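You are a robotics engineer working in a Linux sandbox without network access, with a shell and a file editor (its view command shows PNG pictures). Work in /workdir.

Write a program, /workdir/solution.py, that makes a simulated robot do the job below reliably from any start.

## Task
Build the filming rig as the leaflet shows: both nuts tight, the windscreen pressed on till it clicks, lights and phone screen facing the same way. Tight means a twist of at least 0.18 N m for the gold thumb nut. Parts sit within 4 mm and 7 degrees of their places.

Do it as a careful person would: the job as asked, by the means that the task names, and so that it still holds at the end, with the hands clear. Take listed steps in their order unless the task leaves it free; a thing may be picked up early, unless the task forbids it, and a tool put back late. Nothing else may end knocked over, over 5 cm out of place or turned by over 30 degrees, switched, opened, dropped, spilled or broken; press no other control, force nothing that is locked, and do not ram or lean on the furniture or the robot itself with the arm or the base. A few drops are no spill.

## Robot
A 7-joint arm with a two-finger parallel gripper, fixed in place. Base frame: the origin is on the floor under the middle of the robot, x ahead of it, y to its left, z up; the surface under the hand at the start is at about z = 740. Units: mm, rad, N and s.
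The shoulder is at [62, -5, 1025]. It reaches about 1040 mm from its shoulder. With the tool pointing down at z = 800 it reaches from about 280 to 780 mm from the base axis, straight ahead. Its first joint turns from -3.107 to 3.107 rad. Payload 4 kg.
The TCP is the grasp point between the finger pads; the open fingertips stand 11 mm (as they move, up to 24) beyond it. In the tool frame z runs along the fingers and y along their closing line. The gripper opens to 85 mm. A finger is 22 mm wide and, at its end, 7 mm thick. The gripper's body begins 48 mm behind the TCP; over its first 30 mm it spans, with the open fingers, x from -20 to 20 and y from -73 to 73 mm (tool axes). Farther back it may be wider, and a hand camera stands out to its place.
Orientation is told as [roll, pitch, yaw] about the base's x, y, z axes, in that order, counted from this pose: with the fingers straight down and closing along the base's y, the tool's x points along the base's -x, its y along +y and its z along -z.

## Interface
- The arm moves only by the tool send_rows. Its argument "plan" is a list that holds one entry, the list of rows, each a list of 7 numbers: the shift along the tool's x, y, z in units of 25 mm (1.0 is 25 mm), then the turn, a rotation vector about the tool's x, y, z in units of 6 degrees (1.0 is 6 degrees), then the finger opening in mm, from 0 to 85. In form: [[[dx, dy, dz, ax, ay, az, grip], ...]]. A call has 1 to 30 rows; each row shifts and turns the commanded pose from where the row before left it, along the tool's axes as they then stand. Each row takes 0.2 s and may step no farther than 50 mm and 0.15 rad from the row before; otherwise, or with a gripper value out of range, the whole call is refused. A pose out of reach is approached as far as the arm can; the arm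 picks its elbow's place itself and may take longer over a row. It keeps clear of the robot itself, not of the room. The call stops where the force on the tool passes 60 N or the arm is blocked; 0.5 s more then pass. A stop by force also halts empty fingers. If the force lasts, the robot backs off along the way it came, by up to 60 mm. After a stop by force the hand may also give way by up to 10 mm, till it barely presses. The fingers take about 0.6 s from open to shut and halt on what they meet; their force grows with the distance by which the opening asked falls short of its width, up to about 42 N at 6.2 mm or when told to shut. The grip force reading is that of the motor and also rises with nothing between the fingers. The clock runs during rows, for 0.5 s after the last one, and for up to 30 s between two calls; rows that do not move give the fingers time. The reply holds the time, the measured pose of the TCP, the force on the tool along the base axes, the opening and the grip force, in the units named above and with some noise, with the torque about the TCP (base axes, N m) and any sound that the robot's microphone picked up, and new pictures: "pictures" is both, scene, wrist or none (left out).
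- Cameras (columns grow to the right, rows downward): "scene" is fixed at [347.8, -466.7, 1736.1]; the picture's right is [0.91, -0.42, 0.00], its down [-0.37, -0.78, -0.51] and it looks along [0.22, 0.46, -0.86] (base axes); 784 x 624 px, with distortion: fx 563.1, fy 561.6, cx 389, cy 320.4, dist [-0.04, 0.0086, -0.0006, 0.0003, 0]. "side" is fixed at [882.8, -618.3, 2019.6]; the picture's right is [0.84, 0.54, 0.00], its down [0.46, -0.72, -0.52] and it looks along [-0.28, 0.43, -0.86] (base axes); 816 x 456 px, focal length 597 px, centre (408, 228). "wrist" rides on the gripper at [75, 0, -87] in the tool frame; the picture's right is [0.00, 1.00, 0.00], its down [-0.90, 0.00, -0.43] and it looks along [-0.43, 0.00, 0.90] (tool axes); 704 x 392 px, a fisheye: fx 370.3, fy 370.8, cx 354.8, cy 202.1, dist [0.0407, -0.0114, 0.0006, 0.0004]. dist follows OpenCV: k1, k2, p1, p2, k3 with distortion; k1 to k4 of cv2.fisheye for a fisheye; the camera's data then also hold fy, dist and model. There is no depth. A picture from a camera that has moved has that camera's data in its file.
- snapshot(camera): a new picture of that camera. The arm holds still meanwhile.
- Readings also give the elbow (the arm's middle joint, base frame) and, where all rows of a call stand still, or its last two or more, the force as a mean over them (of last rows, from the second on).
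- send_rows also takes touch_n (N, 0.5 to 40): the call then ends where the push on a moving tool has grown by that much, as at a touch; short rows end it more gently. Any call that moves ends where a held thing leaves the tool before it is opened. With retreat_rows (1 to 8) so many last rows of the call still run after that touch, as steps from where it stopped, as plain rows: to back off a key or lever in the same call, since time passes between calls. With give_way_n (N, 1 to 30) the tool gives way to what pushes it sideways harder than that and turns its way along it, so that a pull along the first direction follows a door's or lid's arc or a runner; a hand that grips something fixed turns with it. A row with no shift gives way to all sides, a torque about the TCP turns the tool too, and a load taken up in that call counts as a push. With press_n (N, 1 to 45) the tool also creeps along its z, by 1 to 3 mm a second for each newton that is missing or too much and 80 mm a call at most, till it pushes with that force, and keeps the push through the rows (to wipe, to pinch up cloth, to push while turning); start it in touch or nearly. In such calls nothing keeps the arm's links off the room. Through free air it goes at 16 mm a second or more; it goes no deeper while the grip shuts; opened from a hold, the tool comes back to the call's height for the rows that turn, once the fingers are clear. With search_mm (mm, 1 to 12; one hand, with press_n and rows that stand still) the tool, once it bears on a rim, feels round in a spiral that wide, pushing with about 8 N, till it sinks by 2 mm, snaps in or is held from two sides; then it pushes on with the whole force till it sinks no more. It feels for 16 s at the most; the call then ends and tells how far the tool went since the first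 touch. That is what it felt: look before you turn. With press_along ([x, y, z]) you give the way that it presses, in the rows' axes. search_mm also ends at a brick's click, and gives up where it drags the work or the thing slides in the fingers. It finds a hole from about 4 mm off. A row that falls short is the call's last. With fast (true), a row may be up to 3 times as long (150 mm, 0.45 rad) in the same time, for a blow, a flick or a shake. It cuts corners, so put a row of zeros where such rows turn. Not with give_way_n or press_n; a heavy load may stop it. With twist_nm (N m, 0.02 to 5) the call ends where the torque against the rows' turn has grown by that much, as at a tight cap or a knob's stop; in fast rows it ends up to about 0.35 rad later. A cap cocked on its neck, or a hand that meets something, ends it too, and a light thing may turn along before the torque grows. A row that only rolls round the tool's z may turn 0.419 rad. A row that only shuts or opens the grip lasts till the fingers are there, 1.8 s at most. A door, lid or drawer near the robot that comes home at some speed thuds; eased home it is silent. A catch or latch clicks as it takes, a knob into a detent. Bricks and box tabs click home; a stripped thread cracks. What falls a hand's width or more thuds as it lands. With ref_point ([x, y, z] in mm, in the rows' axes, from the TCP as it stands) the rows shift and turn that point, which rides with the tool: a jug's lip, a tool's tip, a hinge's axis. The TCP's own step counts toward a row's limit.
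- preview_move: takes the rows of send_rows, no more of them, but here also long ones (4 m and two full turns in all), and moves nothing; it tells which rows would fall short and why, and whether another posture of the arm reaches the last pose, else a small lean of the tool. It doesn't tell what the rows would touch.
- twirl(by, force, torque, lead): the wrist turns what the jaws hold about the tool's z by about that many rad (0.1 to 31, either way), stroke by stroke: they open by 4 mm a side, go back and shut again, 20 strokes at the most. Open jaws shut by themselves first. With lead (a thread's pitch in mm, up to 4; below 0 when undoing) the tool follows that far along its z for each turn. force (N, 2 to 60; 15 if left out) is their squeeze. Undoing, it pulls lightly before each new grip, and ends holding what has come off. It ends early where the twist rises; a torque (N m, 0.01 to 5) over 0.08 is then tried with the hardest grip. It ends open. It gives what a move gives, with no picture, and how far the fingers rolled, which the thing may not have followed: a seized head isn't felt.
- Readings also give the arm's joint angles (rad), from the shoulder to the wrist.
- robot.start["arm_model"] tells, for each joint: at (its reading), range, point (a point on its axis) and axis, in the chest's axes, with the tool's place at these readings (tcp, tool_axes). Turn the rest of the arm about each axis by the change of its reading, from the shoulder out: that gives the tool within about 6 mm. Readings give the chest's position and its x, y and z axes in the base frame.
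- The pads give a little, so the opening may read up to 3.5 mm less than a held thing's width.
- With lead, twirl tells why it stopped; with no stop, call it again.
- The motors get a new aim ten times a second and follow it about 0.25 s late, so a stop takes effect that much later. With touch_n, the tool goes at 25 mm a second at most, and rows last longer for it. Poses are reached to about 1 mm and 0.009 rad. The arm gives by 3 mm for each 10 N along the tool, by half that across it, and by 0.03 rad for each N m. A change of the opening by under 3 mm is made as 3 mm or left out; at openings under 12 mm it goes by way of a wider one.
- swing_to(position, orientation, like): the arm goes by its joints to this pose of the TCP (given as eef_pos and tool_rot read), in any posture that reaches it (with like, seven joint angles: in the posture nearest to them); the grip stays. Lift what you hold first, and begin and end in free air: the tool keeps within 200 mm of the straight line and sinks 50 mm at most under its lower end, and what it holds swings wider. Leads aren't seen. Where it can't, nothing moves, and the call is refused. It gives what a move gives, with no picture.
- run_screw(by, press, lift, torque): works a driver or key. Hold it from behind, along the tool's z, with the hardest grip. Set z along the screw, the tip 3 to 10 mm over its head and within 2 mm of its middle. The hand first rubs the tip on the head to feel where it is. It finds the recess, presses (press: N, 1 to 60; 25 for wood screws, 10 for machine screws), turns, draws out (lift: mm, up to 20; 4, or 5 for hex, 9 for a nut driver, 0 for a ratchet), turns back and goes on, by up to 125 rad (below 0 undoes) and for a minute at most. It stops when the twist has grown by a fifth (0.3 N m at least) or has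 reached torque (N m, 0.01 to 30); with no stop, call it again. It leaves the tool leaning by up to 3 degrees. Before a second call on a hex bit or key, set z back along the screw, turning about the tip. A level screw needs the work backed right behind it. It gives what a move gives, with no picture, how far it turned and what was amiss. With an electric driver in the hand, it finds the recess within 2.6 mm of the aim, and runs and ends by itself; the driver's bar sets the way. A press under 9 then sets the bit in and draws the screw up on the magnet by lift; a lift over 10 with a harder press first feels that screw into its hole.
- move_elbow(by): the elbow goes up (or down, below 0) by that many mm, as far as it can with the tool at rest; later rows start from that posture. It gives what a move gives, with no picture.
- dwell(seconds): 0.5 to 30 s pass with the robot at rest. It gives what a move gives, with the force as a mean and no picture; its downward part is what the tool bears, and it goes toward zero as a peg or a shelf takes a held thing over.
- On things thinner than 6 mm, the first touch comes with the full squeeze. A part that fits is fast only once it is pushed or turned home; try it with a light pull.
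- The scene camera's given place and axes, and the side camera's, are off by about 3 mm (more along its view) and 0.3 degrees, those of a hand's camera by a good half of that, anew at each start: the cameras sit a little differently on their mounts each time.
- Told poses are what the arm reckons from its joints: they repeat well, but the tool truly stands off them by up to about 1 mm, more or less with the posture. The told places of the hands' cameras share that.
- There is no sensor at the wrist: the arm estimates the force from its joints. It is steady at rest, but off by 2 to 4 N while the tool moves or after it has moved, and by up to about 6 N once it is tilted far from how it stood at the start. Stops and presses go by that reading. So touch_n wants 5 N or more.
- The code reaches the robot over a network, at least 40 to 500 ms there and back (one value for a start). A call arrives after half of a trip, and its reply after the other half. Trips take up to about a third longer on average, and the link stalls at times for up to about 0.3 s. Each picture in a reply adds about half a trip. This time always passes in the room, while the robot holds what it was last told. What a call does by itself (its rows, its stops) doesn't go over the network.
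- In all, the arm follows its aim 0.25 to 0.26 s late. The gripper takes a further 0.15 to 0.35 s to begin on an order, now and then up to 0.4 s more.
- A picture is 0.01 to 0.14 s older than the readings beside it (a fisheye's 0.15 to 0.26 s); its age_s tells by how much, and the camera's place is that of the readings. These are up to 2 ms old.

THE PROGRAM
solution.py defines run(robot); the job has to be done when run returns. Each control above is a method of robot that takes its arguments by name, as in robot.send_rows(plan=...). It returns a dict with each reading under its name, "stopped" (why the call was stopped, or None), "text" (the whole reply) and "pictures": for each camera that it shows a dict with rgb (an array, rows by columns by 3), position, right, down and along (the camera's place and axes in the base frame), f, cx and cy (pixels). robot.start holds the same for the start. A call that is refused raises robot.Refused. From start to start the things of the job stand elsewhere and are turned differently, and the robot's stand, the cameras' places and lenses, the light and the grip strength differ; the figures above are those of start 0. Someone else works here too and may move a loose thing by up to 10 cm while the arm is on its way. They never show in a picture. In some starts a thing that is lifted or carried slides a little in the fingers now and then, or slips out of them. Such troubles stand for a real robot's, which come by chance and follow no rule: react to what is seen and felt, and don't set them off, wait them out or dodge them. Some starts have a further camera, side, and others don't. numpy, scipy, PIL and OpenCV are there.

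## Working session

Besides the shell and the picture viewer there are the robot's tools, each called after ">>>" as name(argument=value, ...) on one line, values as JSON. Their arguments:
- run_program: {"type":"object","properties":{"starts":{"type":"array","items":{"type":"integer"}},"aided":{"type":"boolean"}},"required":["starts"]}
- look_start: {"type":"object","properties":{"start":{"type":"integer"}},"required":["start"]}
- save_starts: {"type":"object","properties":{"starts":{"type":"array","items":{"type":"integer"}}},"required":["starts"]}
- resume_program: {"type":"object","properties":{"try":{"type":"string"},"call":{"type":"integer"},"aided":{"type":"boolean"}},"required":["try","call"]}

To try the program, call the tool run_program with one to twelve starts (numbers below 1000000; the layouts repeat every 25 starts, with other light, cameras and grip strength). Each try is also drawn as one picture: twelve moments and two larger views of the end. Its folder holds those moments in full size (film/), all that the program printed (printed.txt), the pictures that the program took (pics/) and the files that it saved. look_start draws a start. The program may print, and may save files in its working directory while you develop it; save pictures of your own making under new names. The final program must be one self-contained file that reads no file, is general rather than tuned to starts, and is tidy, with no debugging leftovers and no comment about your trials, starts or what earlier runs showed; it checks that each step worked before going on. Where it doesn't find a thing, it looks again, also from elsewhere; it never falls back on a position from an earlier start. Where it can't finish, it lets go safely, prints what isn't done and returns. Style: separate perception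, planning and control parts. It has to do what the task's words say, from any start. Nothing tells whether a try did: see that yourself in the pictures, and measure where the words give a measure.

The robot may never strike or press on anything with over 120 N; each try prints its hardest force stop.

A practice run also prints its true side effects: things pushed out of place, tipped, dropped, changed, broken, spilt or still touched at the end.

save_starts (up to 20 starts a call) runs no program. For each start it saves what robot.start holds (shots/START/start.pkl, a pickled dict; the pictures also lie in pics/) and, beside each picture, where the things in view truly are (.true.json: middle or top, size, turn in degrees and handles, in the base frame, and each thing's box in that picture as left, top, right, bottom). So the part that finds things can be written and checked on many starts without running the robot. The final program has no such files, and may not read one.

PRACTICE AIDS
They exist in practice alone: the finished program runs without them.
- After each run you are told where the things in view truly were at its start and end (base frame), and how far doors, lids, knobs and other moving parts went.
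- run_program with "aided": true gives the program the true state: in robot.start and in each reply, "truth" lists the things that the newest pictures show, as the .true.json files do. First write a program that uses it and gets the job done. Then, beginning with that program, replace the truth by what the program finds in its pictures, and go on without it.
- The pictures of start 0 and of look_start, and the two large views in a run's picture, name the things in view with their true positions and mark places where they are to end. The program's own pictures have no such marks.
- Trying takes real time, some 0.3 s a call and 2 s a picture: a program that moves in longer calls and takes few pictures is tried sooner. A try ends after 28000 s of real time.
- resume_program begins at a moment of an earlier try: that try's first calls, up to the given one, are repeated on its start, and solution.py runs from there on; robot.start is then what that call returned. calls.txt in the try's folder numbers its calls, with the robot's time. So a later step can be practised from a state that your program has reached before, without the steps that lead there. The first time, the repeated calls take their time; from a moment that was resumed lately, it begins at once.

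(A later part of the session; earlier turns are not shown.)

```bash
cd /workdir; cat src/55_space.py src/60_grasps.py
```

```text
# =====================================================================================
# Planning: free space and routes
# =====================================================================================

@dataclass
class Body:
    """Points on something that moves, each with the distance that it has to keep; balls enclose groups of them."""
    points: np.ndarray
    keep: np.ndarray
    ball: np.ndarray       # of each point
    centres: np.ndarray
    radii: np.ndarray

    @staticmethod
    def of(points, keep):
        ball = np.unique(np.rint(points / 42), axis=0, return_inverse=True)[1].ravel()
        centres = np.array([points[ball == i].mean(0) for i in range(ball.max() + 1)])
        radii = np.zeros(len(centres))
        np.maximum.at(radii, ball, norm(points - centres[ball]) + keep)
        return Body(points, keep, ball, centres, radii)

    def moved(self, frame):
        return replace(self, points=apply(frame, self.points), centres=apply(frame, self.centres))

    def __add__(self, other):
        other = replace(other, ball=other.ball + len(self.radii))
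        return Body(*(np.concatenate(pair) for pair in zip(vars(self).values(), vars(other).values())))


@functools.lru_cache(maxsize=None)
def hand_body(opening):
    """The hand in the tool frame; the farther behind the fingertips, the more distance it keeps."""
    fingers, layers = finger_shape(opening), []
    for shape, step in ((fingers, 5), (fingers, 10), (wrist_shape(), 17)):
        points = shape.skin(step)[0]
        layers.append(points[(tip_reach(opening) - points[:, 2] < 37.5) == (step == 5)])
    points = np.vstack(layers)
    return Body.of(points, np.interp(tip_reach(opening) - points[:, 2], (0, 10, 40, 100, 200), (1, 1, 3, 8, 15)))


@functools.lru_cache(maxsize=None)
def part_body(kind):
    return Body.of(kind.skin, np.ones(len(kind.skin)))


def laden_body(opening, kind, in_hand):
    return hand_body(round(opening)) + part_body(kind).moved(in_hand)


class Space:
    """Tells how freely the hand and its load stand among the things, the table, the walls and the robot."""
    AMPLE = 30.0

    def __init__(self, world, *left_out):
        self.table, self.solids, self.caution = world.table, world.solids(*left_out), world.caution
        reach = (np.abs(self.solids.rot) @ self.solids.half[..., None])[..., 0]
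        self.low, self.high = self.solids.centre - reach, self.solids.centre + reach

    def headroom(self, points):
        """How far the points are from the table, the walls round it and the robot's stand."""
        local = (points - self.table[:3, 3]) @ self.table[:3, :3]
        beyond = np.maximum(np.abs(local[:, 0]) - TABLE.size[0] / 2, local[:, 1] - TABLE.size[1] / 2)
        column = np.maximum(np.hypot(*(points[:, :2] - SHOULDER[:2]).T) - 95, points[:, 2] - SHOULDER[2] - 200)
        return np.minimum(np.minimum(points[:, 2] - TABLE_Z, 35 - beyond), column)

    def clearance(self, body, *tools, enough=0.0, ample=AMPLE):
        """The least room to spare at these tool poses, up to ample; the search ends once it is less than enough.
        The table, the walls and the stand count only where they are too near."""
        least = ample
        for tool in tools:
            centres = apply(tool, body.centres)
            close = (self.headroom(centres) < body.radii)[body.ball]
            overstep = (self.headroom(apply(tool, body.points[close])) - body.keep[close]).min(initial=0)
            least = min(least, overstep) if overstep < 0 else least
            reach = (body.radii + max(least, 0))[:, None]
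            near = ((self.low < (centres + reach).max(0)) & (self.high > (centres - reach).min(0))).all(1)
            if least >= enough and near.any():
                pairs = self.solids[near].distances(centres) < reach
                close, solids = pairs.any(1)[body.ball], self.solids[near][pairs.any(0)]
                if len(solids):
                    gaps = solids.distances(apply(tool, body.points[close]))
                    least = min(least, (gaps - self.caution * body.keep[close, None]).min())
            if least < enough:
                break
        return least

    def way_is_free(self, body, *path, room=2):
        """Whether the straight legs of a path keep this far from everything, or at least no tighter than its ends."""
        need = min(self.clearance(body, path[0], path[-1], enough=-np.inf, ample=3) - 0.5, room)
        tools = list(path[1:-1])
        for start, end in zip(path, path[1:]):
            length = max(norm(end[:3, 3] - start[:3, 3]), 200 * angle_between(start, end), 1)
            tools += [blend(start, end, share) for share in spread(0, 1, 8 / length)]
        return self.clearance(body, *tools, enough=need, ample=3) >= need

    def along_swing(self, body, start, end):
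        tools = swing_path(start, end)
        lowest = min((body.points @ tool[2, :3]).min() + tool[2, 3] for tool in tools)
        return min(lowest - TABLE_Z, self.clearance(body, *tools))

    def may_swing(self, body, start, end):
        """Whether a swing by the joints keeps clear of everything and does not sag."""
        heights = [tool[2, 3] for tool in swing_path(start, end)]
        return min(heights) > min(heights[0], heights[-1]) - 40 and self.along_swing(body, start, end) > 6


def swing_path(start, end):
    count = 2 + int(np.abs(end - start) @ (600, 500, 300, 400, 200, 350, 150) / 35)
    return [tool_of(joints) for joints in np.linspace(start, end, count)]


def raised(tool, z):
    """The pose at height z over the tool's; drawn toward a middling distance, or turned, as far as the joints demand."""
    out = (tool[:3, 3] - WRIST_TO_TCP * tool[:3, 2] - SHOULDER) * (1, 1, 0)
    changes = sorted(itertools.product(range(0, 260, 15), (0, 0.3, -0.3, 0.7, -0.7)), key=lambda c: c[0] + 200 * abs(c[1]))
    poses = (shifted(turned_about(tool, yaw * Z, tool[:3, 3]),
                     max(z - tool[2, 3], 0) * Z + drawn * unit(out) * np.sign(400 - norm(out))) for drawn, yaw in changes)
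    return next((high for high in poses if (joints := posture(high)) is not None
                 and (joints[5] < 1.75 or z < SHOULDER[2] + 100)), None)


def climb(space, body, low, high):
    """Poses from low to high: straight if that is free, else by way of a step back or aside."""
    if norm(high[:3, 3] - low[:3, 3]) < 1:
        return [low]
    ways = [-low[:3, 2], unit(low[:3, 2] * (-1, -1, 0))] + [heading(a) for a in spread(0, 2 * math.pi, 0.8)]
    paths = [[low, high]]
    for far, way in itertools.product((40, 90, 150), ways):
        via = shifted(low, far * way)
        paths += [[low, via, high], [low, via, shifted(via, max(high[2, 3] - via[2, 3], 0) * Z), high]]
    return next((path for room in (2, 0) for path in paths
                 if strain_along(*path[1:]) < math.inf and space.way_is_free(body, *path, room=room)), None)


def plan_route(space, body, tool, goal):
    """A way to the goal: poses to rise through, two postures to swing between, poses to sink through; or None."""
    close = norm(goal[:3, 3] - tool[:3, 3]) < 150 and angle_between(tool, goal) < 0.4
    if close and space.way_is_free(body, tool, goal):
        return [goal], None, []
    lower, higher = sorted((tool[2, 3], goal[2, 3]))
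    for spare, z in itertools.product((22, 8), [*np.arange(higher, higher + 400, 30), *np.arange(higher - 30, lower, -30)]):
        first, last = raised(tool, z), raised(goal, z)
        if first is None or last is None or space.along_swing(body, posture(first), posture(last)) < spare:
            continue
        up, down = climb(space, body, tool, first), climb(space, body, goal, last)
        if up and down:
            return up[1:], (posture(first), posture(last)), down[-2::-1]
    return None


def plan_detour(space, body, tool, goal):
    """A route to a pose high up, over or beside one of the ends, from which another route leads to the goal; or None."""
    for aside, up, end in itertools.product((0, 0.4, -0.4), (130, 60), (tool, goal)):
        high = raised(turned_about(end, aside * Z, SHOULDER), SHOULDER[2] + up)
        if high is not None and space.clearance(body, high) > 20:
            route = plan_route(space, body, tool, high)
            if route and plan_route(space, body, high, goal):
                return route
    return None


def survey_stands(bearing, again=False):
    """Tool poses from which the hand camera, taken together, sees all of a table that lies toward the bearing."""
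    arcs = (((310, 1160, 22, (-55, -25, 0, 25, 55)), (690, 1170, -8, (45, 15, -15, -45))) if again else
            ((380, 1170, 5, (45, 15, -15, -45)), (615, 1220, 2, (-33, 0, 33))))
    tools = [camera_stand(SHOULDER * (1, 1, 0) + far * heading(bearing + a * DEG) + z * Z, bearing + a * DEG, lean * DEG)
             for far, z, lean, angles in arcs for a in angles]
    return [tool for tool in tools if posture(tool) is not None]


def stands_over(space, body, place):
    """Tool poses to both sides of a place and well above it, from which the hand camera looks at it."""
    bearing = bearing_of(place - SHOULDER)
    for side in (1, -1):
        aside = place + 85 * side * heading(bearing + math.pi / 2)
        tools = (camera_stand(aside + up * (Z - math.tan(lean * DEG) * heading(bearing)), bearing, lean * DEG)
                 for up in (290, 360, 430) for lean in (-10, 5, -25, 20, 35))
        yield from itertools.islice((t for t in tools if posture(t) is not None
                                     and space.clearance(body, t) > 25), 1)


def showing_stands(world, scene, body, start):
    """Yields tool poses, best first and with a way there and back, at which the scene camera sees a held part
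    from close by and nearly along the fingers' closing line."""
    rays = scene.rays(scene.middle + np.array(list(itertools.product((0, -190, 190), (0, -130, 130)))))
    space, found, used = Space(world), [], []
    for ray, far, slant, roll in itertools.product(rays, range(480, 1150, 80), (12, 25), (0, 30, -30)):
        across, place = unit(np.cross(ray, Z)), scene.eye + far * ray
        closing = turn(slant * DEG * across) @ ray
        approach = turn(roll * DEG * closing) @ np.cross(closing, across)
        cost = 4.5 * far / scene.focal[0] + (slant + abs(roll)) / 30 + max(100 - world.inset(place), 0) / 100
        for side in (1, -1) if place[2] > TABLE_Z + 200 else ():
            tool = pose(place - 50 * approach, np.array([side * np.cross(closing, approach), side * closing, approach]).T)
            found.append((cost + 2 * strain_along(tool), tool))
    for cost, tool in sorted(found, key=lambda pair: pair[0]):
        if (cost < math.inf and all(norm(tool[:3, 3] - place) > 120 for place in used) and space.clearance(body, tool) > 20
                and plan_route(space, body, start, tool) and plan_route(space, body, tool, start)):
            used.append(tool[:3, 3])
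            yield tool


def vantages(space, body, tool, thing, others):
    """Poses a little above and beside the tool's from which the camera sees the thing, best first."""
    points = apply(thing.frame, thing.kind.skin[::max(1, len(thing.kind.skin) // 40)])
    sideways = unit(tool[:3, 1] * (1, 1, 0))
    found = []
    for far, up, side in itertools.product((70, 45, 20), (40, 75, 15), (1, -1)):
        stand = shifted(tool, up * Z + far * side * sideways)
        if (len(found) < 4 and strain_along(stand, tool) < math.inf and space.clearance(body, stand) > 10
                and space.way_is_free(body, stand, tool)):
            hidden = others.crossed(apply(stand, CAMERA_MOUNT[:3, 3]), points).any(1).mean()
            found.append((hidden + 0.03 * len(found), stand))
    return [stand for _, stand in sorted(found, key=lambda pair: pair[0])]

# =====================================================================================
# Planning: how to take a part and bring it to its place
# =====================================================================================

STAND_OFF, LIFT, HOVER = 50.0, 28.0, 18.0


@dataclass
class Grasp:
    hand: np.ndarray       # the tool's pose in the part's frame
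    width: float
    opening: float         # of the fingers on the way in
    lean: float            # the part rolls by this angle as the fingers shut
    cost: float

    @property
    def release(self):
        return min(self.width + 8, WIDEST)

    def tool_at(self, kind, frame):
        """The tool's pose to take a part that lies at this frame."""
        tool = frame @ self.hand
        if not self.lean:
            return tool
        rolled = turned_about(frame, self.lean * tool[:3, 0], apply(frame, kind.middle))
        sunk = apply(frame, kind.skin)[:, 2].min() - apply(rolled, kind.skin)[:, 2].min()
        return shifted(rolled, sunk * Z) @ self.hand


@dataclass
class Target:
    frame: np.ndarray      # the part's pose at the end
    seat: Seat = None      # without one, the part is only set on the table, to be taken anew
    cost: float = 0.0      # of all that remains to be done with it

    @property
    def drop(self):
        """The length of the last, straight way down."""
        return HOVER + (self.seat.entry if self.seat else 5)

    @property
    def steepest(self):
        """How far the hand may tilt: a nut is turned from above, and what cannot stand may need a level hand."""
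        if not self.seat:
            return 62 * DEG
        return (3 if self.seat.kind is NUT else 62 if self.seat.kind.stands else 92) * DEG


@dataclass
class Transfer:
    grasp: Grasp
    target: Target
    cost: float


def backed(tool, distance):
    return shifted(tool, -distance * tool[:3, 2])


def grasp_choices(thing):
    """All ways to take a thing from above; each is a list of grasps that differ in depth and opening."""
    rot = thing.frame[:3, :3]
    level = math.atan2(-rot[2, 0], rot[2, 1])
    for hold in thing.kind.holds:
        axes = [heading(level + a * DEG) for a in range(0, 180, 15)] if hold.axis is None else [hold.axis]
        leans = (0,) if hold.axis is None or is_stored(thing) else (0, 6 * DEG, -6 * DEG, 12 * DEG, -12 * DEG)
        openings = sorted({min(hold.width + extra, WIDEST) for extra in (16, 8)}, reverse=True)
        for axis, angle in itertools.product(axes, np.arange(-180, 180, 7.5) * DEG):
            approach = turn(angle * axis) @ (-Z if abs(axis[2]) < 0.5 else X)
            if abs(rot[2] @ axis) > 0.66 or rot[2] @ approach > -0.45:
                continue
            for side, lean in itertools.product((1, -1), leans):
                hand = pose(hold.spot, np.array([np.cross(side * axis, approach), side * axis, approach]).T)
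                slant = rot[2] @ hand[:3, 0]
                if hold.cornered and tilt_of(thing.frame) > 1 and abs(slant) > 0.06:
                    hand = shifted(hand, math.copysign(11, slant) * hand[:3, 0])
                cost = hold.cost + 0.8 * math.acos(min(-rot[2] @ approach, 1)) ** 2 + (1 + 8 * abs(lean)) * (lean != 0)
                cost += 8 * max(abs(rot[2] @ axis) - 0.33, 0)
                cost += 3 * sum(angle_between(hand, failed) < 0.35 for failed in thing.failed)
                yield [Grasp(backed(hand, tip_reach(hold.width) - depth), hold.width, opening, lean,
                             cost + 0.15 * i + 0.3 * j)
                       for j, opening in enumerate(openings) for i, depth in enumerate(hold.depths)]


def crowding(clearance):
    return 2.0 * max(0.0, 1 - clearance / 10) ** 2 if clearance >= 0 else math.inf


def room_cost(space, grasp, opening, tool):
    """The cost of coming in or leaving with the fingers this far open, and of having them shut there."""
    shut, wide = hand_body(round(grasp.width)), hand_body(round(opening))
    if space.clearance(shut, tool, ample=0) < 0 or space.clearance(wide, tool, ample=0) < 0:
        return math.inf
    return crowding(space.clearance(wide, *(backed(tool, d) for d in (8, 20, 35, STAND_OFF)), ample=10))


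def lift_cost(space, kind, grasp, tool, lift):
    """The cost of getting away with the load: straight up, or out from under something."""
    laden = laden_body(grasp.width, kind, inv(grasp.hand))
    lifted, need = shifted(tool, lift * Z), 1 if space.caution == 1 else -1.5
    if space.clearance(hand_body(round(grasp.width)), shifted(tool, lift / 2 * Z), ample=0) < 0:
        return math.inf
    for cost, way in ((0, Z), (1, unit(tool[:3, 2] * (-1, -1, 0)))):
        if space.clearance(laden, *(shifted(lifted, d * way) for d in range(0, 100, 18)), enough=need, ample=1) >= need:
            return cost
    return math.inf


def reaching_cost(grasp, target, bound=math.inf):
    """The target's own cost and that of the arm's posture there; infinite if it passes the bound."""
    tool = target.frame @ grasp.hand
    tilt = tilt_of(tool, -Z)
    cost = target.cost + 1.6 * tilt ** 2
    if tilt > target.steepest or cost >= bound:
        return math.inf
    return cost + strain_along(shifted(tool, target.drop * Z), tool, backed(tool, STAND_OFF))


def placing_cost(space, kind, grasp, target):
    tool = target.frame @ grasp.hand
    cost = room_cost(space, grasp, grasp.release, tool)
    return cost if cost < math.inf and lift_cost(space, kind, grasp, tool, target.drop) == 0 else math.inf


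def best_target(space, kind, grasp, targets):
    """Where a part that is already held can go most easily; None if to none of the targets.
    It is set down by touch, so it may sit a little deeper in the fingers than was planned."""
    best, bound = None, math.inf
    for cost, target in sorted(((reaching_cost(grasp, t), t) for t in targets), key=lambda pair: pair[0]):
        short = replace(target, frame=shifted(target.frame, (2 if target.seat else 4.5) * Z))
        cost += placing_cost(space, kind, grasp, short) if cost < bound else 0
        if cost < bound:
            best, bound = target, cost
    return best


def still_fits(space, grasp, target):
    """Whether a part that has slid in the fingers can go into its seat all the same."""
    tool, off = shifted(target.frame @ grasp.hand, 3 * Z), grasp.hand[:3, 3]
    if target.seat.kind is NUT and (norm(off[:2]) > 1.5 or off[2] - tip_reach(grasp.width) > 10):
        return False
    room = space.clearance(hand_body(round(grasp.release)), *(backed(tool, d) for d in (0, 25, STAND_OFF)), enough=-1)
    return reaching_cost(grasp, target) < math.inf and room >= -1


class TransferPlanner:
    """Finds the grasp that suits both where a thing lies and where it is to go."""

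    def __init__(self, world, thing):
        self.thing, self.kind = thing, thing.kind
        self.space = Space(world, thing)
        self.picks, self.pick_costs = [], {}
        for grasps in grasp_choices(thing):
            tool = grasps[0].tool_at(thing.kind, thing.frame)
            strain = strain_along(backed(tool, STAND_OFF), tool, shifted(tool, LIFT * Z))
            if strain < math.inf:
                self.picks.append((grasps[0].cost + 0.5 * strain, tool, grasps))
        self.picks.sort(key=lambda pick: pick[0])

    def pick_cost(self, grasp):
        if id(grasp) not in self.pick_costs:
            tool = grasp.tool_at(self.kind, self.thing.frame)
            cost = room_cost(self.space, grasp, grasp.opening, tool)
            if cost < math.inf:
                fingers = apply(grasp.hand, hand_body(round(grasp.opening)).points)
                fingers = fingers[(np.abs(fingers - self.kind.middle) < self.kind.size / 2 + 2).all(1)]
                fits = self.kind.shape.solids.distances(fingers).min(initial=1) >= 1
                cost += lift_cost(self.space, self.kind, grasp, tool, LIFT) if fits else math.inf
            self.pick_costs[id(grasp)] = cost
        return self.pick_costs[id(grasp)]

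    def can_take(self, bound=math.inf):
        return any(cost + self.pick_cost(grasp) < bound for cost, _, grasps in self.picks if cost < bound for grasp in grasps)

    def best(self, targets, bound=math.inf):
        """The cheapest transfer to one of the targets, if there is one that costs less than the bound."""
        best, slack = None, 0.1
        for base_cost, pick_tool, grasps in self.picks if targets else []:
            if base_cost + min(target.cost for target in targets) + slack >= bound:
                break
            places = []
            for target in targets:
                cost = base_cost + 0.05 * angle_between(pick_tool, target.frame @ grasps[0].hand)
                places.append((cost + reaching_cost(grasps[0], target, bound - slack - cost), target))
            for (cost, target), grasp in itertools.product(sorted(places, key=lambda p: p[0]), grasps):
                cost += grasp.cost - grasps[0].cost
                if cost + slack < bound and cost + self.pick_cost(grasp) < bound:
                    cost += self.pick_cost(grasp) + placing_cost(self.space, self.kind, grasp, target)
                    if cost < bound:
                        best, bound = Transfer(grasp, target, cost), cost
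                    slack += 0.03 * (best is not None)
        return best
```

```bash
cd /workdir; cat src/65_steps.py src/70_arm.py
```

```text
# =====================================================================================
# Planning: the steps of the build
# =====================================================================================

REGRASP, FAILED = 3.5, 100.0
DRAG_LEVER, DRAG_GRIP, SHOVE_STAND_OFF = 100.0, 72.0, 70.0


def seat_targets(world, seat):
    """The poses, all equally right, that the part may have in its seat."""
    return [Target(frame, seat) for frame in seat.kind.alike(world.the(seat.host).frame @ pose(seat.place))]


def seat_room(world, seat):
    """How far a part, in its seat and on the way down to it, stays from all that is not part of the rig.
    For a nut, the hand that turns it counts too."""
    space = Space(world, *(t for t in world.things if t.seat or t.kind in (BASE, seat.kind)))
    frames = [target.frame for target in seat_targets(world, seat)]
    if seat.kind is NUT:
        return space.clearance(hand_body(42), *(frame @ pose(26 * Z, FINGERS_DOWN) for frame in frames))
    return space.clearance(part_body(seat.kind), *(shifted(frames[0], up * Z) for up in range(0, 70, 14)))


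def pressing_pose(world, thing):
    """The tool's pose and the fingers' opening with which the fingertips touch a seated part's top.
    Its height is reckoned from the table's, which is known better than the camera sees it."""
    kind, opening, space = thing.kind, 20 if thing.kind is MOUNT else 0, Space(world, thing)
    top = kind.skin[norm(kind.skin[:, :2]) < 17, 2].max() + TABLE_Z - world.the(BASE).frame[2, 3]
    tools = [thing.frame @ pose((top + tip_reach(opening)) * Z, turn(yaw * Z) @ FINGERS_DOWN)
             for yaw in np.arange(4) * math.pi / 2]
    return min(tools, key=lambda tool: strain_along(shifted(tool, (HOVER + thing.seat.entry) * Z), tool)
               + crowding(space.clearance(hand_body(opening), tool))), opening


def topmost(world, thing):
    """The part through which a part of the rig can be pressed down."""
    over = [rider for rider in world.riders(thing) if norm(rider.frame[:2, 3] - thing.frame[:2, 3]) < 10]
    return max([thing] + over, key=lambda part: part.frame[2, 3])


def room_round(solids, places):
    """How far each of these places on the table is from anything that stands beside or over it."""
    return np.min([solids.distances(places * (1, 1, 0) + (TABLE_Z + z) * Z).min(1) for z in (10, 70, 130)], axis=0)


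def free_places(world, thing, count=3):
    """Roomy places on the table, within easy reach and away from where the bar will be."""
    places = np.array([SHOULDER * (1, 1, 0) + far * heading(a) + TABLE_Z * Z
                       for far in range(320, 650, 25) for a in spread(-2, 2, 0.06)])
    places = places[world.inset(places) > 45 + thing.kind.radius]
    solids = Solids.union([world.solids(thing), BAR.shape.solids.moved(world.the(BASE).frame)])
    room = room_round(solids, places) - thing.kind.radius
    worth = np.where(room > 8, np.minimum(room, 90) - 0.15 * np.abs(norm(places[:, :2] - SHOULDER[:2]) - 470), -np.inf)
    found = []
    while len(found) < count and np.isfinite(worth.max(initial=-np.inf)):
        found.append(places[worth.argmax()])
        worth[norm(places - found[-1]) < 110] = -np.inf
    return found


def resting_poses(kind, down, place):
    return [kind.resting(down, place, yaw) for yaw in spread(0, 2 * math.pi, math.pi / 4)]


def relays(world, thing, frames, onward, bound):
    """Those of the poses on the table from which the thing can go on to one of the onward targets."""
    found = []
    for frame in frames:
        second = TransferPlanner(*world.with_moved(thing, frame)).best(onward, bound - REGRASP)
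        if second:
            rolls = [0] if thing.kind.turns or tilt_of(frame) < 0.1 else spread(0, 2 * math.pi, math.pi / 6)
            found += [Target(frame @ pose(rot=turn(a * Z)), cost=second.cost + REGRASP) for a in rolls]
            bound = min(bound, second.cost + REGRASP + 2)
    return found


def turned_targets(world, berth, quarters):
    return [Target(world.the(berth.host).frame @ pose(berth.place, turn(q * math.pi / 2 * Z)), berth) for q in quarters]


def block_targets(world, kind):
    """The poses in which a flat part can go back into the block that it came from."""
    return [target for stored, block_kind, place in STORES if stored is kind for block in world.all(block_kind)
            if norm(apply(block.frame, np.array(place)) - world.origins[kind]) < 8
            for target in turned_targets(world, Seat(0, kind, block_kind, place, 18, 7, 0),
                                         range(4) if block_kind is PEG_BLOCK else (1, 3))]


def berth_targets(world, seat):
    """Where a part that cannot stand can be stuck upright, to be taken anew:
    turned another way in its own seat, or in its block."""
    pegged = seat.kind in (RING_LIGHT, POP_SHIELD)
    quarters = [q for q in (1, 2, 3) if (pegged if q % 2 else seat.kind.turns == 1)]
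    return turned_targets(world, replace(seat, panel=0), quarters) + block_targets(world, seat.kind)


def plan_transfer(world, thing, seat=None, detour=False):
    """The next transfer that brings a thing toward its seat, or (without one) toward standing at a free place.
    Where that takes more than one grasp, the thing is first stood up or laid down handier;
    a part in its block goes by such a detour only if asked to."""
    kind, planner = thing.kind, TransferPlanner(world, thing)
    onward = seat_targets(world, seat) if seat else []
    best = planner.best(onward)
    if (is_stored(thing) and (best or not detour)) or (best and best.cost < REGRASP + 1.5) or not planner.can_take():
        return best
    places = free_places(world, thing)
    for rank, place in enumerate(places if kind.stands else []):
        frames = resting_poses(kind, kind.downs[0], place)
        standing = (relays(world, thing, frames, onward[:kind.turns or 12], FAILED) if seat
                    else [Target(frame, cost=REGRASP) for frame in frames])
        onward += [replace(target, cost=target.cost + 0.2 * rank) for target in standing]
    for berth in berth_targets(world, seat) if seat and not kind.stands else []:
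        onward += [replace(berth, cost=relay.cost + 5) for relay in relays(world, thing, [berth.frame], onward[:kind.turns], FAILED)]
    best = planner.best(onward)
    lying = sorted(kind.downs[kind.stands:], key=lambda down: thing.frame[2, :3] @ unit(down))
    for down, place in itertools.product([] if is_stored(thing) else lying, places):
        bound = best.cost if best else FAILED
        if bound < 2 * REGRASP + 3:
            break
        better = planner.best(relays(world, thing, resting_poses(kind, down, place), onward, bound), bound)
        if better or best:
            return better or best
    return best


def plan_parking(world, thing, grasp):
    """Where a held part can be set down: best standing at a free place, else lying, else where it lay.
    What cannot stand may be left at a slant, from which it sinks onto its face."""
    kind = thing.kind
    targets = [] if is_stored(thing) else [Target(thing.frame, cost=5)]
    slants = (0,) if kind.stands else (0, 0.3, 0.6, 1.0, 1.6)
    for place, down, slant in itertools.product(free_places(world, thing), kind.downs, slants):
        cost = 0 if kind.stands and down is kind.downs[0] else 3 + 3 * slant
        targets += [Target(frame, cost=cost) for some in resting_poses(kind, unit(down) - slant * Z, place)
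                    for frame in (kind.alike(some) if not kind.turns else [some])]
    return best_target(Space(world, thing), kind, grasp, targets)


@dataclass
class Shove:
    """The shut fingertips move a thing over the table: they push it from behind, or press on its top and draw it along."""
    start: np.ndarray      # the tool's pose before it moves the thing
    shift: np.ndarray
    on_top: bool

    @property
    def path(self):
        end = shifted(self.start, self.shift)
        return [backed(self.start, SHOVE_STAND_OFF), self.start, end, backed(end, SHOVE_STAND_OFF)]


def top_spots(thing, way):
    """Level places on a flat thing's top, from its middle forward."""
    skin = apply(thing.frame, thing.kind.skin)
    for ahead in range(0, round(thing.kind.radius), 10):
        spot = thing.middle + ahead * way
        tops = [skin[norm((skin - spot - 8 * side)[:, :2]) < 6, 2].max(initial=0) for side in (X, Y, -X, -Y)]
        if TABLE_Z < min(tops) and max(tops) < min(min(tops) + 2.5, TABLE_Z + 25):
            yield np.append(spot[:2], max(tops))


def shoving_stands(world, thing, way):
    """Yields the tool poses at which the fingertips can begin to move a thing this way, and whether they are on top."""
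    body, space, own = hand_body(0), Space(world, thing), Space(World(world.table, [thing]))
    behind = [np.append((thing.middle - back * way)[:2], TABLE_Z + 1.8) for back in range(10, round(thing.kind.radius) + 60, 5)]
    on_top = [spot + 4 * Z for spot in top_spots(thing, way)]
    leans = [(0, 0)] + list(itertools.product((25, 45, 57, 66), (0, 90, -90, 180, 45, -45, 135, -135)))
    for (tilt, toward), quarters in itertools.product(leans, range(4)):
        bearing = bearing_of(way) + toward * DEG
        rot = turn(tilt * DEG * heading(bearing - math.pi / 2)) @ turn((bearing + quarters * math.pi / 2) * Z) @ FINGERS_DOWN
        points = body.points @ rot.T
        tip = points[points[:, 2] < points[:, 2].min() + 0.5].mean(0)
        if norm(tip) > 35 or posture(pose(thing.middle - tip, rot)) is None:
            continue
        pushing = (pose(spot - tip, rot) for spot in behind)
        pushing = (tool for tool in pushing
                   if own.clearance(body, *(backed(tool, d) for d in range(0, 61, 15)), enough=3, ample=4) > 3)
        for tool, pressing in [*((pose(spot - tip, rot), True) for spot in on_top),
                               *((tool, False) for tool in itertools.islice(pushing, 1))]:
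            if space.clearance(body, *(backed(tool, d) for d in np.linspace(0, SHOVE_STAND_OFF, 7)), enough=1, ample=2) > 1:
                yield tool, pressing


def has_room(space, shove):
    path = shove.path
    tools = [blend(a, b, share) for a, b in zip(path[1:], path[2:]) for share in np.linspace(1, 0, 8, endpoint=False)]
    return strain_along(*path) < math.inf and space.clearance(hand_body(0), *tools, enough=1, ample=2) > 1


def plan_shove(world, thing):
    """How to move a thing that cannot be taken where it lies to a place where it can, or at least farther into the open.
    None if there is no way."""
    space, body = Space(world, thing), part_body(thing.kind).moved(shifted(thing.frame, 2 * Z))
    need = min(space.clearance(body, np.eye(4), enough=-np.inf), 1) - 1.5
    bearings = bearing_of(SHOULDER - thing.middle) + np.array(sorted(range(-180, 180, 15), key=abs)) * DEG
    stands = functools.lru_cache(lambda bearing: list(shoving_stands(world, thing, heading(bearing))))
    best, most = None, room_round(space.solids, thing.middle[None])[0] + 4
    for far, bearing in itertools.product((50, 85, 120, 25), bearings):
        way = heading(bearing)
        end = shifted(thing.frame, far * way)
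        if (world.inset(apply(end, thing.kind.skin)).min() < 30
                or space.clearance(body, *(pose(d * way) for d in range(10, far + 11, 10)), enough=need) < need):
            continue
        shoves = (Shove(tool, (far + 6) * way, on_top) for tool, on_top in stands(bearing))
        shove = next((shove for shove in shoves if has_room(space, shove)), None)
        if shove:
            planner = TransferPlanner(*world.with_moved(thing, end))
            if planner.can_take(3):
                return shove
            worth = room_round(space.solids, thing.middle[None] + far * way)[0] + 1000 * planner.can_take(8)
            if worth > most:
                best, most = shove, worth
    return best


def plan_step(world, seat, detour):
    """The loose thing that gets into the seat most easily, and its next transfer; (None, None) if none does."""
    plans = [(thing, plan_transfer(world, thing, seat, detour)) for thing in world.loose(seat.kind)]
    return min((p for p in plans if p[1]), key=lambda p: p[1].cost, default=(None, None))


def hemmed_in(world, thing, transfer):
    """Whether a thing, or the hand that takes it, passes the rig too narrowly to count on it before the rig stands,
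    or has no plain route to its seat."""
    rig, grasp, target = Space(world, *(other for other in world.things if not other.seat)), transfer.grasp, transfer.target
    tool = grasp.tool_at(thing.kind, thing.frame)
    lifted, hover = shifted(tool, LIFT * Z), shifted(target.frame @ grasp.hand, target.drop * Z)
    room = min(rig.clearance(hand_body(round(grasp.opening)), tool, backed(tool, STAND_OFF / 2), lifted),
               rig.clearance(part_body(thing.kind), shifted(thing.frame, LIFT * Z)))
    return room < 3 or not plan_route(rig, laden_body(grasp.width, thing.kind, inv(grasp.hand)), lifted, hover)


def rehearse(world, base_frame, bound=math.inf):
    """What each step of the build would cost with the base at this pose, and which things lie awkwardly for it.
    Ends early once the sum passes the bound."""
    trial, costs, awkward = world.with_moved(world.the(BASE), base_frame)[0], [], []
    for seat in trial.open_seats():
        targets, spare = seat_targets(trial, seat), trial.loose(seat.kind)
        cost, thing = 2 * crowding(seat_room(trial, seat) / 1.5 - 2), spare[0]
        if cost < FAILED:
            limit = FAILED if is_stored(thing) or seat.kind is BAR else REGRASP + 2
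            plans = [(TransferPlanner(trial, thing).best(targets, limit), thing) for thing in spare]
            plan, thing = min(plans, key=lambda pair: pair[0].cost if pair[0] else FAILED)
            if not plan and limit < FAILED:
                awkward.append(world.things[trial.things.index(thing)])
                frames = (frame for place in free_places(trial, thing, 2)
                          for frame in resting_poses(thing.kind, thing.kind.downs[0], place)[::3])
                plan = next((relay for frame in frames for relay in relays(trial, thing, [frame], targets, 10)), None)
                cost += 2
            elif plan and is_stored(thing) and hemmed_in(trial, thing, plan):
                cost += FAILED / 2
            cost += plan.cost if plan else FAILED
        costs.append(min(cost, FAILED))
        thing.frame, thing.seat = targets[0].frame, seat
        if sum(costs) > bound:
            break
    return costs, awkward


@dataclass
class Drag:
    """The base is drawn along by one post: it slides lengthwise, and turns about its other end."""
    side: int
    angle: float
    slide: float

    def base_at(self, frame, share=1.0):
        pivot = apply(frame, -self.side * DRAG_LEVER * X)
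        return turned_about(frame @ pose(share * self.slide * X), share * self.angle * Z, pivot)

    def tools(self, frame, yaw):
        hand = pose((self.side * POST_X, 0, DRAG_GRIP), turn(yaw * Z) @ FINGERS_DOWN)
        return [self.base_at(frame, share) @ hand for share in np.linspace(0, 1, 7)]


def drag_path(world, drag):
    """The tool's poses for a drag, or None if the base or the hand has no room for it."""
    base = world.the(BASE)
    space = Space(world, base)
    frames = [drag.base_at(base.frame, share) for share in (0.3, 0.6, 1, 1.1)]
    if space.clearance(part_body(BASE).moved(pose(6 * Z)), *frames) < 4:
        return None
    paths = [drag.tools(base.frame, yaw) for yaw in (0, math.pi)]
    paths = [path for path in paths if strain_along(*path) < math.inf and space.clearance(hand_body(40), *path) > 4]
    return min(paths, key=lambda path: strain_along(*path), default=None)


def rig_has_room(world, base_frame):
    trial = world.with_moved(world.the(BASE), base_frame)[0]
    for seat in trial.open_seats():
        if seat_room(trial, seat) < 4:
            return False
        thing = trial.loose(seat.kind)[0]
        thing.frame, thing.seat = seat_targets(trial, seat)[0].frame, seat
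    return True


def plan_site(world, first_frame, drag_cost):
    """Chooses which way the rig faces and whether the base is first drawn a little aside, staying near its first pose.
    Gives the turn of the base's frame for that facing, the drag or None, and the things that will lie awkwardly."""
    now = world.the(BASE).frame
    drags = [Drag(side, angle * DEG, slide) for side in (1, -1) for angle in (0, 10, -10, 17, -17, 24, -24)
             for slide in (0, 15, -15, 28, -28, 40, -40) if angle or slide]
    best, bound, workable = None, math.inf, 0
    for drag in [None] + sorted(drags, key=lambda drag: 4 * abs(drag.angle) + 0.03 * abs(drag.slide)):
        frame = drag.base_at(now) if drag else now
        if drag and (norm(frame[:3, 3] - first_frame[:3, 3]) > 44 or abs(frame[:3, 0] @ first_frame[:3, 1]) > 0.42):
            continue
        for facing in (np.eye(4), HALF_TURN):
            if not drag or (rig_has_room(world, frame @ facing) and drag_path(world, drag)):
                costs, awkward = rehearse(world, frame @ facing, bound)
                cost = sum(costs) + (drag_cost if drag else 0)
                if cost < bound:
                    best, bound = (facing, drag, awkward), cost
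                workable += 1 if bound < FAILED / 2 else 0.2
        if bound < 28 or workable >= 5:
            break
    return best

# =====================================================================================
# Control: moving the arm and the fingers
# =====================================================================================

ROW_SECONDS, ROW_SHIFT, ROW_TURN, MOST_ROWS = 0.2, 25.0, 6 * DEG, 30
SKID = 4.5


def paced(path, speed):
    """A pose for each row along a path, starting and ending gently."""
    legs = [max(norm(b[:3, 3] - a[:3, 3]), 340 * angle_between(a, b), 1e-6) for a, b in zip(path, path[1:])]
    count = math.ceil(1.5 * sum(legs) / (speed * ROW_SECONDS))
    time = np.arange(1, count + 1) / count
    stations = np.interp(time ** 2 * (3 - 2 * time) * sum(legs), np.cumsum([0, *legs]), np.arange(len(path)))
    return [blend(path[i], path[i + 1], s - i) for s, i in zip(stations, np.minimum(stations.astype(int), len(legs) - 1))]


class Arm:
    """Sends moves to the robot; keeps its latest readings and the pose that it aims at."""

    def __init__(self, robot):
        self.robot = robot
        self.bias = np.zeros(3)
        self.asked = WIDEST
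        self.sounds = []
        self.note(robot.start)

    def note(self, reply, aim=None):
        """Takes over a reply's readings; tool poses are kept in line with the hand camera's told place."""
        self.reply = reply
        self.joints = np.array(reply['joint angles'], float)
        self.opening = float(reply['grip_width'])
        self.force = np.array(reply.get('mean force', reply['ft_force']), float)
        self.sounds += [line for line in reply['text'].splitlines() if line.startswith('heard')]
        picture = (reply.get('pictures') or {}).get('wrist')
        if picture:
            self.tool = camera_frame(picture) @ inv(CAMERA_MOUNT)
            self.bias += (self.tool[:3, 3] - reply['eef_pos'] - self.bias) * (0.1 if self.bias.any() else 1)
        else:
            rot = Rotation.from_euler('xyz', reply['tool_rot']).as_matrix() @ FINGERS_DOWN
            self.tool = pose(self.bias + reply['eef_pos'], rot)
        arrived = not reply['stopped'] and 'out of reach' not in reply['text']
        self.aim = aim if arrived and aim is not None else self.tool
        return arrived

    def heard(self, *sounds):
        return any(sound in line for line in self.sounds for sound in sounds)

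    def stopped_by(self, cause):
        return cause in (self.reply['stopped'] or '')

    def follow(self, poses, **options):
        """Sends one row for each pose; tells whether the rows ran to their end."""
        for i in range(0, len(poses), MOST_ROWS):
            some = poses[i:i + MOST_ROWS]
            steps = [inv(a) @ b for a, b in zip([self.aim, *some], some)]
            rows = np.array([[*(s[:3, 3] / ROW_SHIFT), *(rotvec_of(s[:3, :3]) / ROW_TURN), self.asked] for s in steps])
            if not self.note(self.robot.send_rows(plan=[rows.round(6).tolist()], **options), some[-1]):
                return False
        return True

    def move(self, *goals, speed=230, settle=0, **options):
        """Goes in straight lines through the goals, easing in and out of each."""
        poses = [p for leg in zip((self.aim, *goals), goals) for p in paced(leg, speed)]
        return self.follow(poses + poses[-1:] * settle, **options)

    def glide(self, path, speed=230):
        """Goes along a path without halting at its poses."""
        return self.follow(paced([self.aim, *path], speed))

    def move_by(self, shift, **options):
        return self.move(shifted(self.aim, shift), **options)

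    def rest(self, rows, **options):
        return self.follow([self.aim] * rows, **options)

    def swing(self, start, end, is_clear=None):
        """Goes from one posture to another: by the joints where that is clear and allowed, else by rows the same way."""
        hops = math.ceil(np.abs((end - start) / (1.1, 1, 1, 1, 1.4, 0.9, 2.2)).max() + 1e-6)
        stops = np.linspace(start, end, hops + 1)
        for before, stop in zip(stops, stops[1:]):
            tool, arrived = tool_of(stop), None
            if not is_clear or is_clear(self.joints, stop):
                angles = Rotation.from_matrix(tool[:3, :3] @ FINGERS_DOWN).as_euler('xyz')
                with contextlib.suppress(self.robot.Refused):
                    arrived = self.note(self.robot.swing_to(position=(tool[:3, 3] - self.bias).tolist(),
                                                            orientation=angles.tolist(), like=stop.tolist()), tool)
            if not (self.glide(swing_path(before, stop)[1:]) if arrived is None else arrived):
                return False
        return True

    def lower(self, depth, touch=8):
        """Goes straight down until the tool meets something, by this depth at the most."""
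        count = math.ceil(depth / 2.5)
        return not self.follow([shifted(self.aim, -depth * (i + 1) / count * Z) for i in range(count)], touch_n=touch)

    def push(self, force, idle, floor):
        """Pushes down with this force over the idle reading, unless the tool sinks below the floor or skids aside;
        then eases off. Gives the force that was felt."""
        felt, spot = 0.0, self.tool[:2, 3]
        for _ in range(14):
            if felt > force - 2 or self.tool[2, 3] < floor or norm(self.tool[:2, 3] - spot) > SKID:
                break
            self.move_by(-min(0.45 * (force - felt), 8) * Z, speed=30, settle=2)
            felt = self.force[2] - idle[2]
        self.move_by(max(self.tool[2, 3] - self.aim[2, 3] - 0.5, 0) * Z, speed=40)
        return felt

    def twirl(self, **options):
        """Turns what is between the fingers; gives the angle by which they rolled."""
        self.note(self.robot.twirl(**options))
        self.asked = min(self.opening, WIDEST)
        return abs(self.reply.get('fingers rolled', 0))

    def grip(self, opening, rows=2):
        self.asked = float(np.clip(opening, 0, WIDEST))
        self.rest(rows)
        return self.opening

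    def snapshot(self, camera):
        return self.robot.snapshot(camera=camera)['pictures'][camera]

    def picture(self):
        """A picture of the hand camera, taken once the arm has come to rest in free air."""
        self.rest(2, pictures='wrist')
        if norm(self.tool[:3, 3] - self.aim[:3, 3]) > 1.5 or angle_between(self.tool, self.aim) > 0.015:
            self.aim = self.tool
        return self.reply['pictures']['wrist']
```

```bash
cd /workdir; cat src/75_worker.py
```

```text
# =====================================================================================
# Control: looking, carrying, taking and setting down
# =====================================================================================

FOAM_SQUEEZE, THIN = 14.0, 13.0


class Setback(Exception):
    """A step did not work; it may be tried again."""


@dataclass
class Load:
    thing: Thing           # keeps the pose at which it was taken
    taken: Grasp
    outline: Outline
    in_hand: np.ndarray    # the part's pose in the tool frame
    sure: np.ndarray       # that pose when it was last known for sure
    has_slid: bool = False
    askew: bool = False    # it sits in no way that the cameras can make out
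    false_alarms: int = 0  # slides that the hand camera saw and the scene camera did not

    @property
    def in_doubt(self):
        return self.in_hand is not self.sure

    @property
    def grasp(self):
        return replace(self.taken, hand=inv(self.in_hand))

    @property
    def solids(self):
        return self.thing.kind.shape.solids.moved(self.in_hand)


class Worker:
    """The arm with its camera, what it knows of the table, and what it holds."""

    def __init__(self, robot):
        self.arm, self.world = Arm(robot), World()
        self.scene = scene = View(robot.start['pictures']['scene'], self.arm.tool, self.arm.opening)
        self.bearing = bearing_of(scene.on_level(scene.middle[None], TABLE_Z)[0] - SHOULDER)
        self.mount_error, self.scene_error = np.eye(4), np.eye(4)
        self.load = None
        self.lost = []     # things that are not where they were last known to be

    # ----- moving about -----

    def body(self):
        if self.load:
            return laden_body(self.arm.opening, self.load.thing.kind, self.load.in_hand)
        return hand_body(round(min(self.arm.opening, WIDEST)))

    def untwist(self):
        """The arm may tip its wrist over by itself; then it rises until it has room to swing back. Tells whether it had."""
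        arm, space, twisted = self.arm, Space(self.world), self.arm.joints[5] < 0
        for _ in range(6 if twisted else 0):
            here = raised(arm.aim, 0)
            if here is not None and space.along_swing(self.body(), arm.joints, posture(here)) > 10:
                arm.swing(arm.joints, posture(here))
                break
            arm.move_by(50 * Z)
        return twisted

    def try_travel(self, goal):
        """Takes the hand and its load through free space to the goal; gives False if there is no way.
        Where the arm falls short, it swings on from there if that is clear, else the rest of the way is planned anew."""
        arm, space, body = self.arm, Space(self.world), self.body()
        is_clear = functools.partial(space.may_swing, body)
        for _ in range(4):
            direct = plan_route(space, body, arm.aim, goal)
            route = direct or plan_detour(space, body, arm.aim, goal)
            if route is None:
                return False
            up, postures, down = route
            arrived = arm.move(*up)
            if postures and self.untwist():
                continue
            if postures and not arm.reply['stopped'] and (arrived or is_clear(arm.joints, postures[1])):
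                arrived = arm.swing(postures[0] if arrived else arm.joints, postures[1], is_clear) and arm.move(*down)
            stopped = arm.reply['stopped']
            self.check_hold()
            if stopped:
                raise Setback('the arm was stopped on its way')
            if arrived and direct:
                return True
        return False

    def travel(self, goal):
        if not self.try_travel(goal):
            raise Setback('there is no free way')

    def set_fingers(self, opening):
        """Opens or shuts the empty hand, after rising as far as that takes room."""
        space, body, low = Space(self.world), hand_body(round(opening)), self.arm.aim
        if space.clearance(body, low) < 3:
            stands = (raised(low, low[2, 3] + up) for up in range(30, 300, 30))
            self.travel(next((stand for stand in stands if stand is not None and space.clearance(body, stand) > 3), low))
        self.arm.grip(opening)

    # ----- looking -----

    def look(self):
        picture = self.arm.picture()
        self.check_hold()
        view = View(picture, self.arm.tool, self.arm.opening, self.load and self.load.solids)
        view.correct(self.mount_error)
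        return view

    def look_from(self, stands):
        """Views from those of the stands, well above the table, that the hand can get to."""
        views = []
        for stand in stands:
            if self.try_travel(stand):
                if not self.load and self.arm.asked < WIDEST:
                    self.set_fingers(WIDEST)
                views.append(self.look())
        return views or [self.look()]

    def look_over(self, place):
        return self.look_from(stands_over(Space(self.world), self.body() + hand_body(WIDEST), place))

    def look_at_rig(self):
        views = self.look_over(apply(self.world.the(BASE).frame, POST_TOP * Z))
        follow_rig(self.world, views)
        return views

    def first_survey(self):
        """Looks over the whole table, learns how the cameras sit, and finds the things."""
        views = [self.look()]
        for again in (False, True):
            openings = itertools.chain((60, 30), itertools.repeat(WIDEST))
            for stand, opening in zip(survey_stands(self.bearing, again), openings):
                if self.arm.swing(self.arm.joints, posture(stand)):
                    if opening != self.arm.asked:
                        self.arm.grip(opening)
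                    views.append(self.look())
            self.world, self.mount_error = survey(views, self.bearing)
            if not self.world.missing():
                break
        if self.world.things:
            self.world.find_missing(views, convincing=PRESENT)
            self.scene_error = calibrate_fixed(self.scene, self.world.things)

    def review(self):
        """Looks over the whole table again, for what has been moved and for what is missing."""
        world, views = self.world, []
        for again in (False, True):
            views += self.look_from(survey_stands(self.bearing, again))
            follow_rig(world, views)
            for thing in note_changes(world, views, world.the(BASE), doubt=CERTAIN)[1]:
                world.strike_off(thing)
            world.find_missing(views, convincing=PRESENT if again else CONVINCING)
            if not world.missing():
                return

    def find_lost(self):
        """Looks for each lost thing round the place where it was lost."""
        world = self.world
        while self.lost:
            thing = self.lost.pop()
            views = self.look_over(np.append(thing.middle[:2], TABLE_Z))
            fit = world.search_berths(thing.kind, views)
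            if rating(fit) < CERTAIN:
                fit = max(fit, world.search_near(thing.kind, thing.middle, 200, views), world.search_below(thing, views),
                          key=rating)
            if rating(fit) > CONVINCING:
                world.add(thing.kind, fit.frame)
            for other in note_changes(world, views, world.the(BASE))[1]:
                world.strike_off(other)

    def lose(self, thing):
        self.world.strike_off(thing)
        self.lost.append(thing)
        raise Setback(f'the {thing.kind.name} is not where it should be')

    # ----- taking and holding -----

    def approach(self, thing, ready):
        """Comes up to a thing, looking at it from the side and from the ready pose.
        Tells whether it, and all round it, still stood as expected."""
        world, views = self.world, []
        for stand in vantages(Space(world), self.body(), ready, thing, world.solids(thing))[:1] + [ready]:
            self.travel(stand)
            views.append(self.look())
            if len(views) > 1 and any(thing in some for some in note_changes(world, views[-1:])):
                return False
            fit = find_again(world, thing, views)
            if rating(fit) < PRESENT:
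                self.lose(thing)
            moved = displacement(thing, fit.frame) > 6
            world.move(thing, fit.frame)
            if moved or (len(views) == 1 and note_changes(world, views, thing)[0]):
                return False
        return True

    def get_level_with(self, thing, width):
        """Beside a thin thing, the fingertips feel for the table; they will just clear it once shut to this width."""
        arm = self.arm
        if apply(thing.frame, thing.kind.skin)[:, 2].max() < TABLE_Z + THIN:
            growth = (tip_reach(width) - tip_reach(arm.asked)) * -arm.aim[2, 2]
            arm.move_by((max(growth - 0.5, 0.8) if arm.lower(9 + growth, touch=7) else growth) * Z, speed=20)

    def close_on(self, thing, tool, width):
        """Moves the open fingers in and shuts them on a thing of this width."""
        arm, ready, opening = self.arm, self.arm.aim, self.arm.asked
        if not arm.move(backed(tool, STAND_OFF - 8), tool, speed=60, touch_n=14):
            arm.move(ready, speed=100)
            raise Setback(f'the fingers met something at the {thing.kind.name}')
        self.get_level_with(thing, width)
        if thing.kind is WINDSCREEN:
            arm.grip(width - FOAM_SQUEEZE, rows=5)
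        elif not max(width - 3.6, 0.8) < arm.grip(0) < width + 3:
            arm.grip(opening)
            arm.move(ready, speed=100)
            raise Setback(f'the fingers missed the {thing.kind.name}')

    def take(self, thing, grasp):
        """Takes a thing up; gives False if things have been moved, so that the transfer must be planned anew."""
        self.set_fingers(grasp.opening)
        try:
            if not self.approach(thing, backed(grasp.tool_at(thing.kind, thing.frame), STAND_OFF)):
                return False
            tool = grasp.tool_at(thing.kind, thing.frame)
            self.close_on(thing, tool, grasp.width)
        except Setback:
            thing.failed += (grasp.hand,)
            raise
        self.world.strike_off(thing)
        in_hand = inv(self.arm.tool) @ tool @ inv(grasp.hand)
        in_hand[1, 3] = inv(grasp.hand)[1, 3]
        load = self.load = Load(thing, grasp, Outline(thing.kind), in_hand, in_hand)
        load.in_hand = load.outline.learn(in_hand, self.look())
        if not (thing.kind is RING_LIGHT and can_roll(RING_LIGHT, in_hand)):
            load.sure = load.in_hand
        self.arm.move_by(LIFT * Z, speed=50)
        self.check_hold()
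        return True

    def note_slip(self):
        self.lost.append(Thing(self.load.thing.kind, self.arm.tool @ self.load.in_hand))
        self.load = None
        raise Setback(f'the {self.lost[-1].kind.name} slipped out of the fingers')

    def check_hold(self):
        """The fingers' opening tells whether a part is still held; for foam, which gives way, it only confirms a slip."""
        arm, load = self.arm, self.load
        if load:
            least = 0 if load.thing.kind is WINDSCREEN else 0.9 * load.taken.width - 1.5
            if arm.stopped_by('left the tool'):
                arm.rest(4)
                least = max(least, arm.asked + 0.7)
            if arm.opening < least:
                self.note_slip()

    def look_at_load(self):
        """Gives a new view and the held part's pose in the tool frame; a slide in the fingers is taken note of."""
        view, load = self.look(), self.load
        if load.thing.kind is WINDSCREEN and not load.outline.is_there(load.in_hand, view):
            self.note_slip()
        in_hand, slid = load.outline.locate(load.in_hand, view)
        if slid and load.false_alarms < 2:
            load.in_hand, load.has_slid = in_hand, True
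            view.set_load(load.solids)
        return view, load.in_hand if slid else in_hand

    def show_load(self):
        """Holds the part up to the scene camera, which sees it from the side, and takes note of how it sits."""
        arm, load, kind = self.arm, self.load, self.load.thing.kind
        stands = showing_stands(self.world, self.scene, self.body(), arm.aim)
        for count, stand in enumerate(itertools.islice(stands, 0 if kind is NUT else 2)):
            self.travel(stand)
            view, outline = self.look(), Outline(kind)
            side_view = View(arm.snapshot('scene'), arm.tool, arm.opening)
            side_view.correct(self.scene_error)
            in_hand = outline.measure(load.sure, view, side_view)
            if in_hand is not None:
                slid = displacement(Thing(kind, load.sure), in_hand) > 3
                load.false_alarms += load.in_doubt and not slid
                load.in_hand, load.outline, load.has_slid = in_hand, outline, load.has_slid or slid
                break
            if count and load.in_doubt and kind.stands:
                load.askew = True
                raise Setback(f'the {kind.name} sits askew in the fingers')
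        load.sure = load.in_hand

    # ----- setting down and pushing -----

    def let_go(self, frame, seat=None):
        """Opens the fingers, leaving the part at this frame, and draws back."""
        thing = Thing(self.load.thing.kind, frame, seat)
        self.arm.grip(self.load.taken.release)
        self.load = None
        self.world.things.append(thing)
        self.arm.move(backed(self.arm.tool, STAND_OFF), speed=100)
        return thing

    def lay_down(self, target=None):
        """Sets the held part on the table, at the target if that can still be reached."""
        arm, load, world = self.arm, self.load, self.world
        for _ in range(0 if load.askew else 5):
            if not target or not best_target(Space(world), load.thing.kind, load.grasp, [target]):
                target = plan_parking(world, load.thing, load.grasp)
            if not target:
                break
            self.travel(shifted(target.frame @ inv(load.in_hand), target.drop * Z))
            view, in_hand = self.look_at_load()
            home = target.frame @ inv(in_hand)
            if load.in_doubt:
                self.show_load()
            elif not note_changes(world, [view])[0] and angle_between(home, arm.aim) < 0.1:
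                arm.move(shifted(home, target.drop * Z), speed=60)
                arm.lower(target.drop + 0.5)
                self.check_hold()
                thing = self.let_go(target.frame)
                if rating(refit(world, thing, [self.look()])) < PRESENT:
                    self.lose(thing)
                return
        self.set_down_by_touch()

    def set_down_by_touch(self):
        """Lowers the held part, however it sits in the fingers, onto a free place and lets go; it must be found anew."""
        arm, load = self.arm, self.load
        for place in free_places(self.world, load.thing):
            tool = pose(place, turn((bearing_of(place - SHOULDER) + math.pi) * Z) @ FINGERS_DOWN)
            if self.try_travel(shifted(tool, (self.body().points[:, 2].max() + 30) * Z)):
                break
        arm.lower(arm.aim[2, 3] - TABLE_Z)
        self.lose(self.let_go(arm.tool @ load.in_hand))

    def shove(self, thing, shove):
        """Moves a thing over the table with the shut fingertips, and finds it again."""
        arm, ready, expected = self.arm, shove.path[0], thing.middle
        self.set_fingers(0)
        if not self.approach(thing, ready):
            return
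        if arm.move(shifted(shove.start, (thing.middle - expected) * (1, 1, 0)), speed=60, touch_n=12):
            if not shove.on_top:
                self.get_level_with(thing, 0)
                arm.move_by(shove.shift, speed=40, touch_n=18)
            elif arm.lower(12, touch=7):
                arm.move_by(shove.shift, speed=30, press_n=10, press_along=(-arm.tool[2, :3]).tolist())
                arm.aim = arm.tool
                arm.move_by(3 * Z, speed=20)
        arm.move(backed(arm.aim, SHOVE_STAND_OFF), speed=100)
        self.world.strike_off(thing)
        self.lost.append(thing)
        self.find_lost()

    def drag_base(self, drag):
        """Draws the base a little aside by one of its posts, and finds it again."""
        arm, base = self.arm, self.world.the(BASE)
        path = [inv(base.frame) @ tool for tool in drag_path(self.world, drag)]
        self.set_fingers(40)
        if self.approach(base, backed(base.frame @ path[0], STAND_OFF)):
            path = [base.frame @ hand for hand in path]
            self.close_on(base, path[0], 20)
            arm.glide([shifted(tool, 2.5 * Z) for tool in path] + path[-1:], speed=30)
            arm.grip(40)
            arm.move_by(STAND_OFF * Z)
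            self.world.move(base, drag.base_at(base.frame))
            self.look_at_rig()
```

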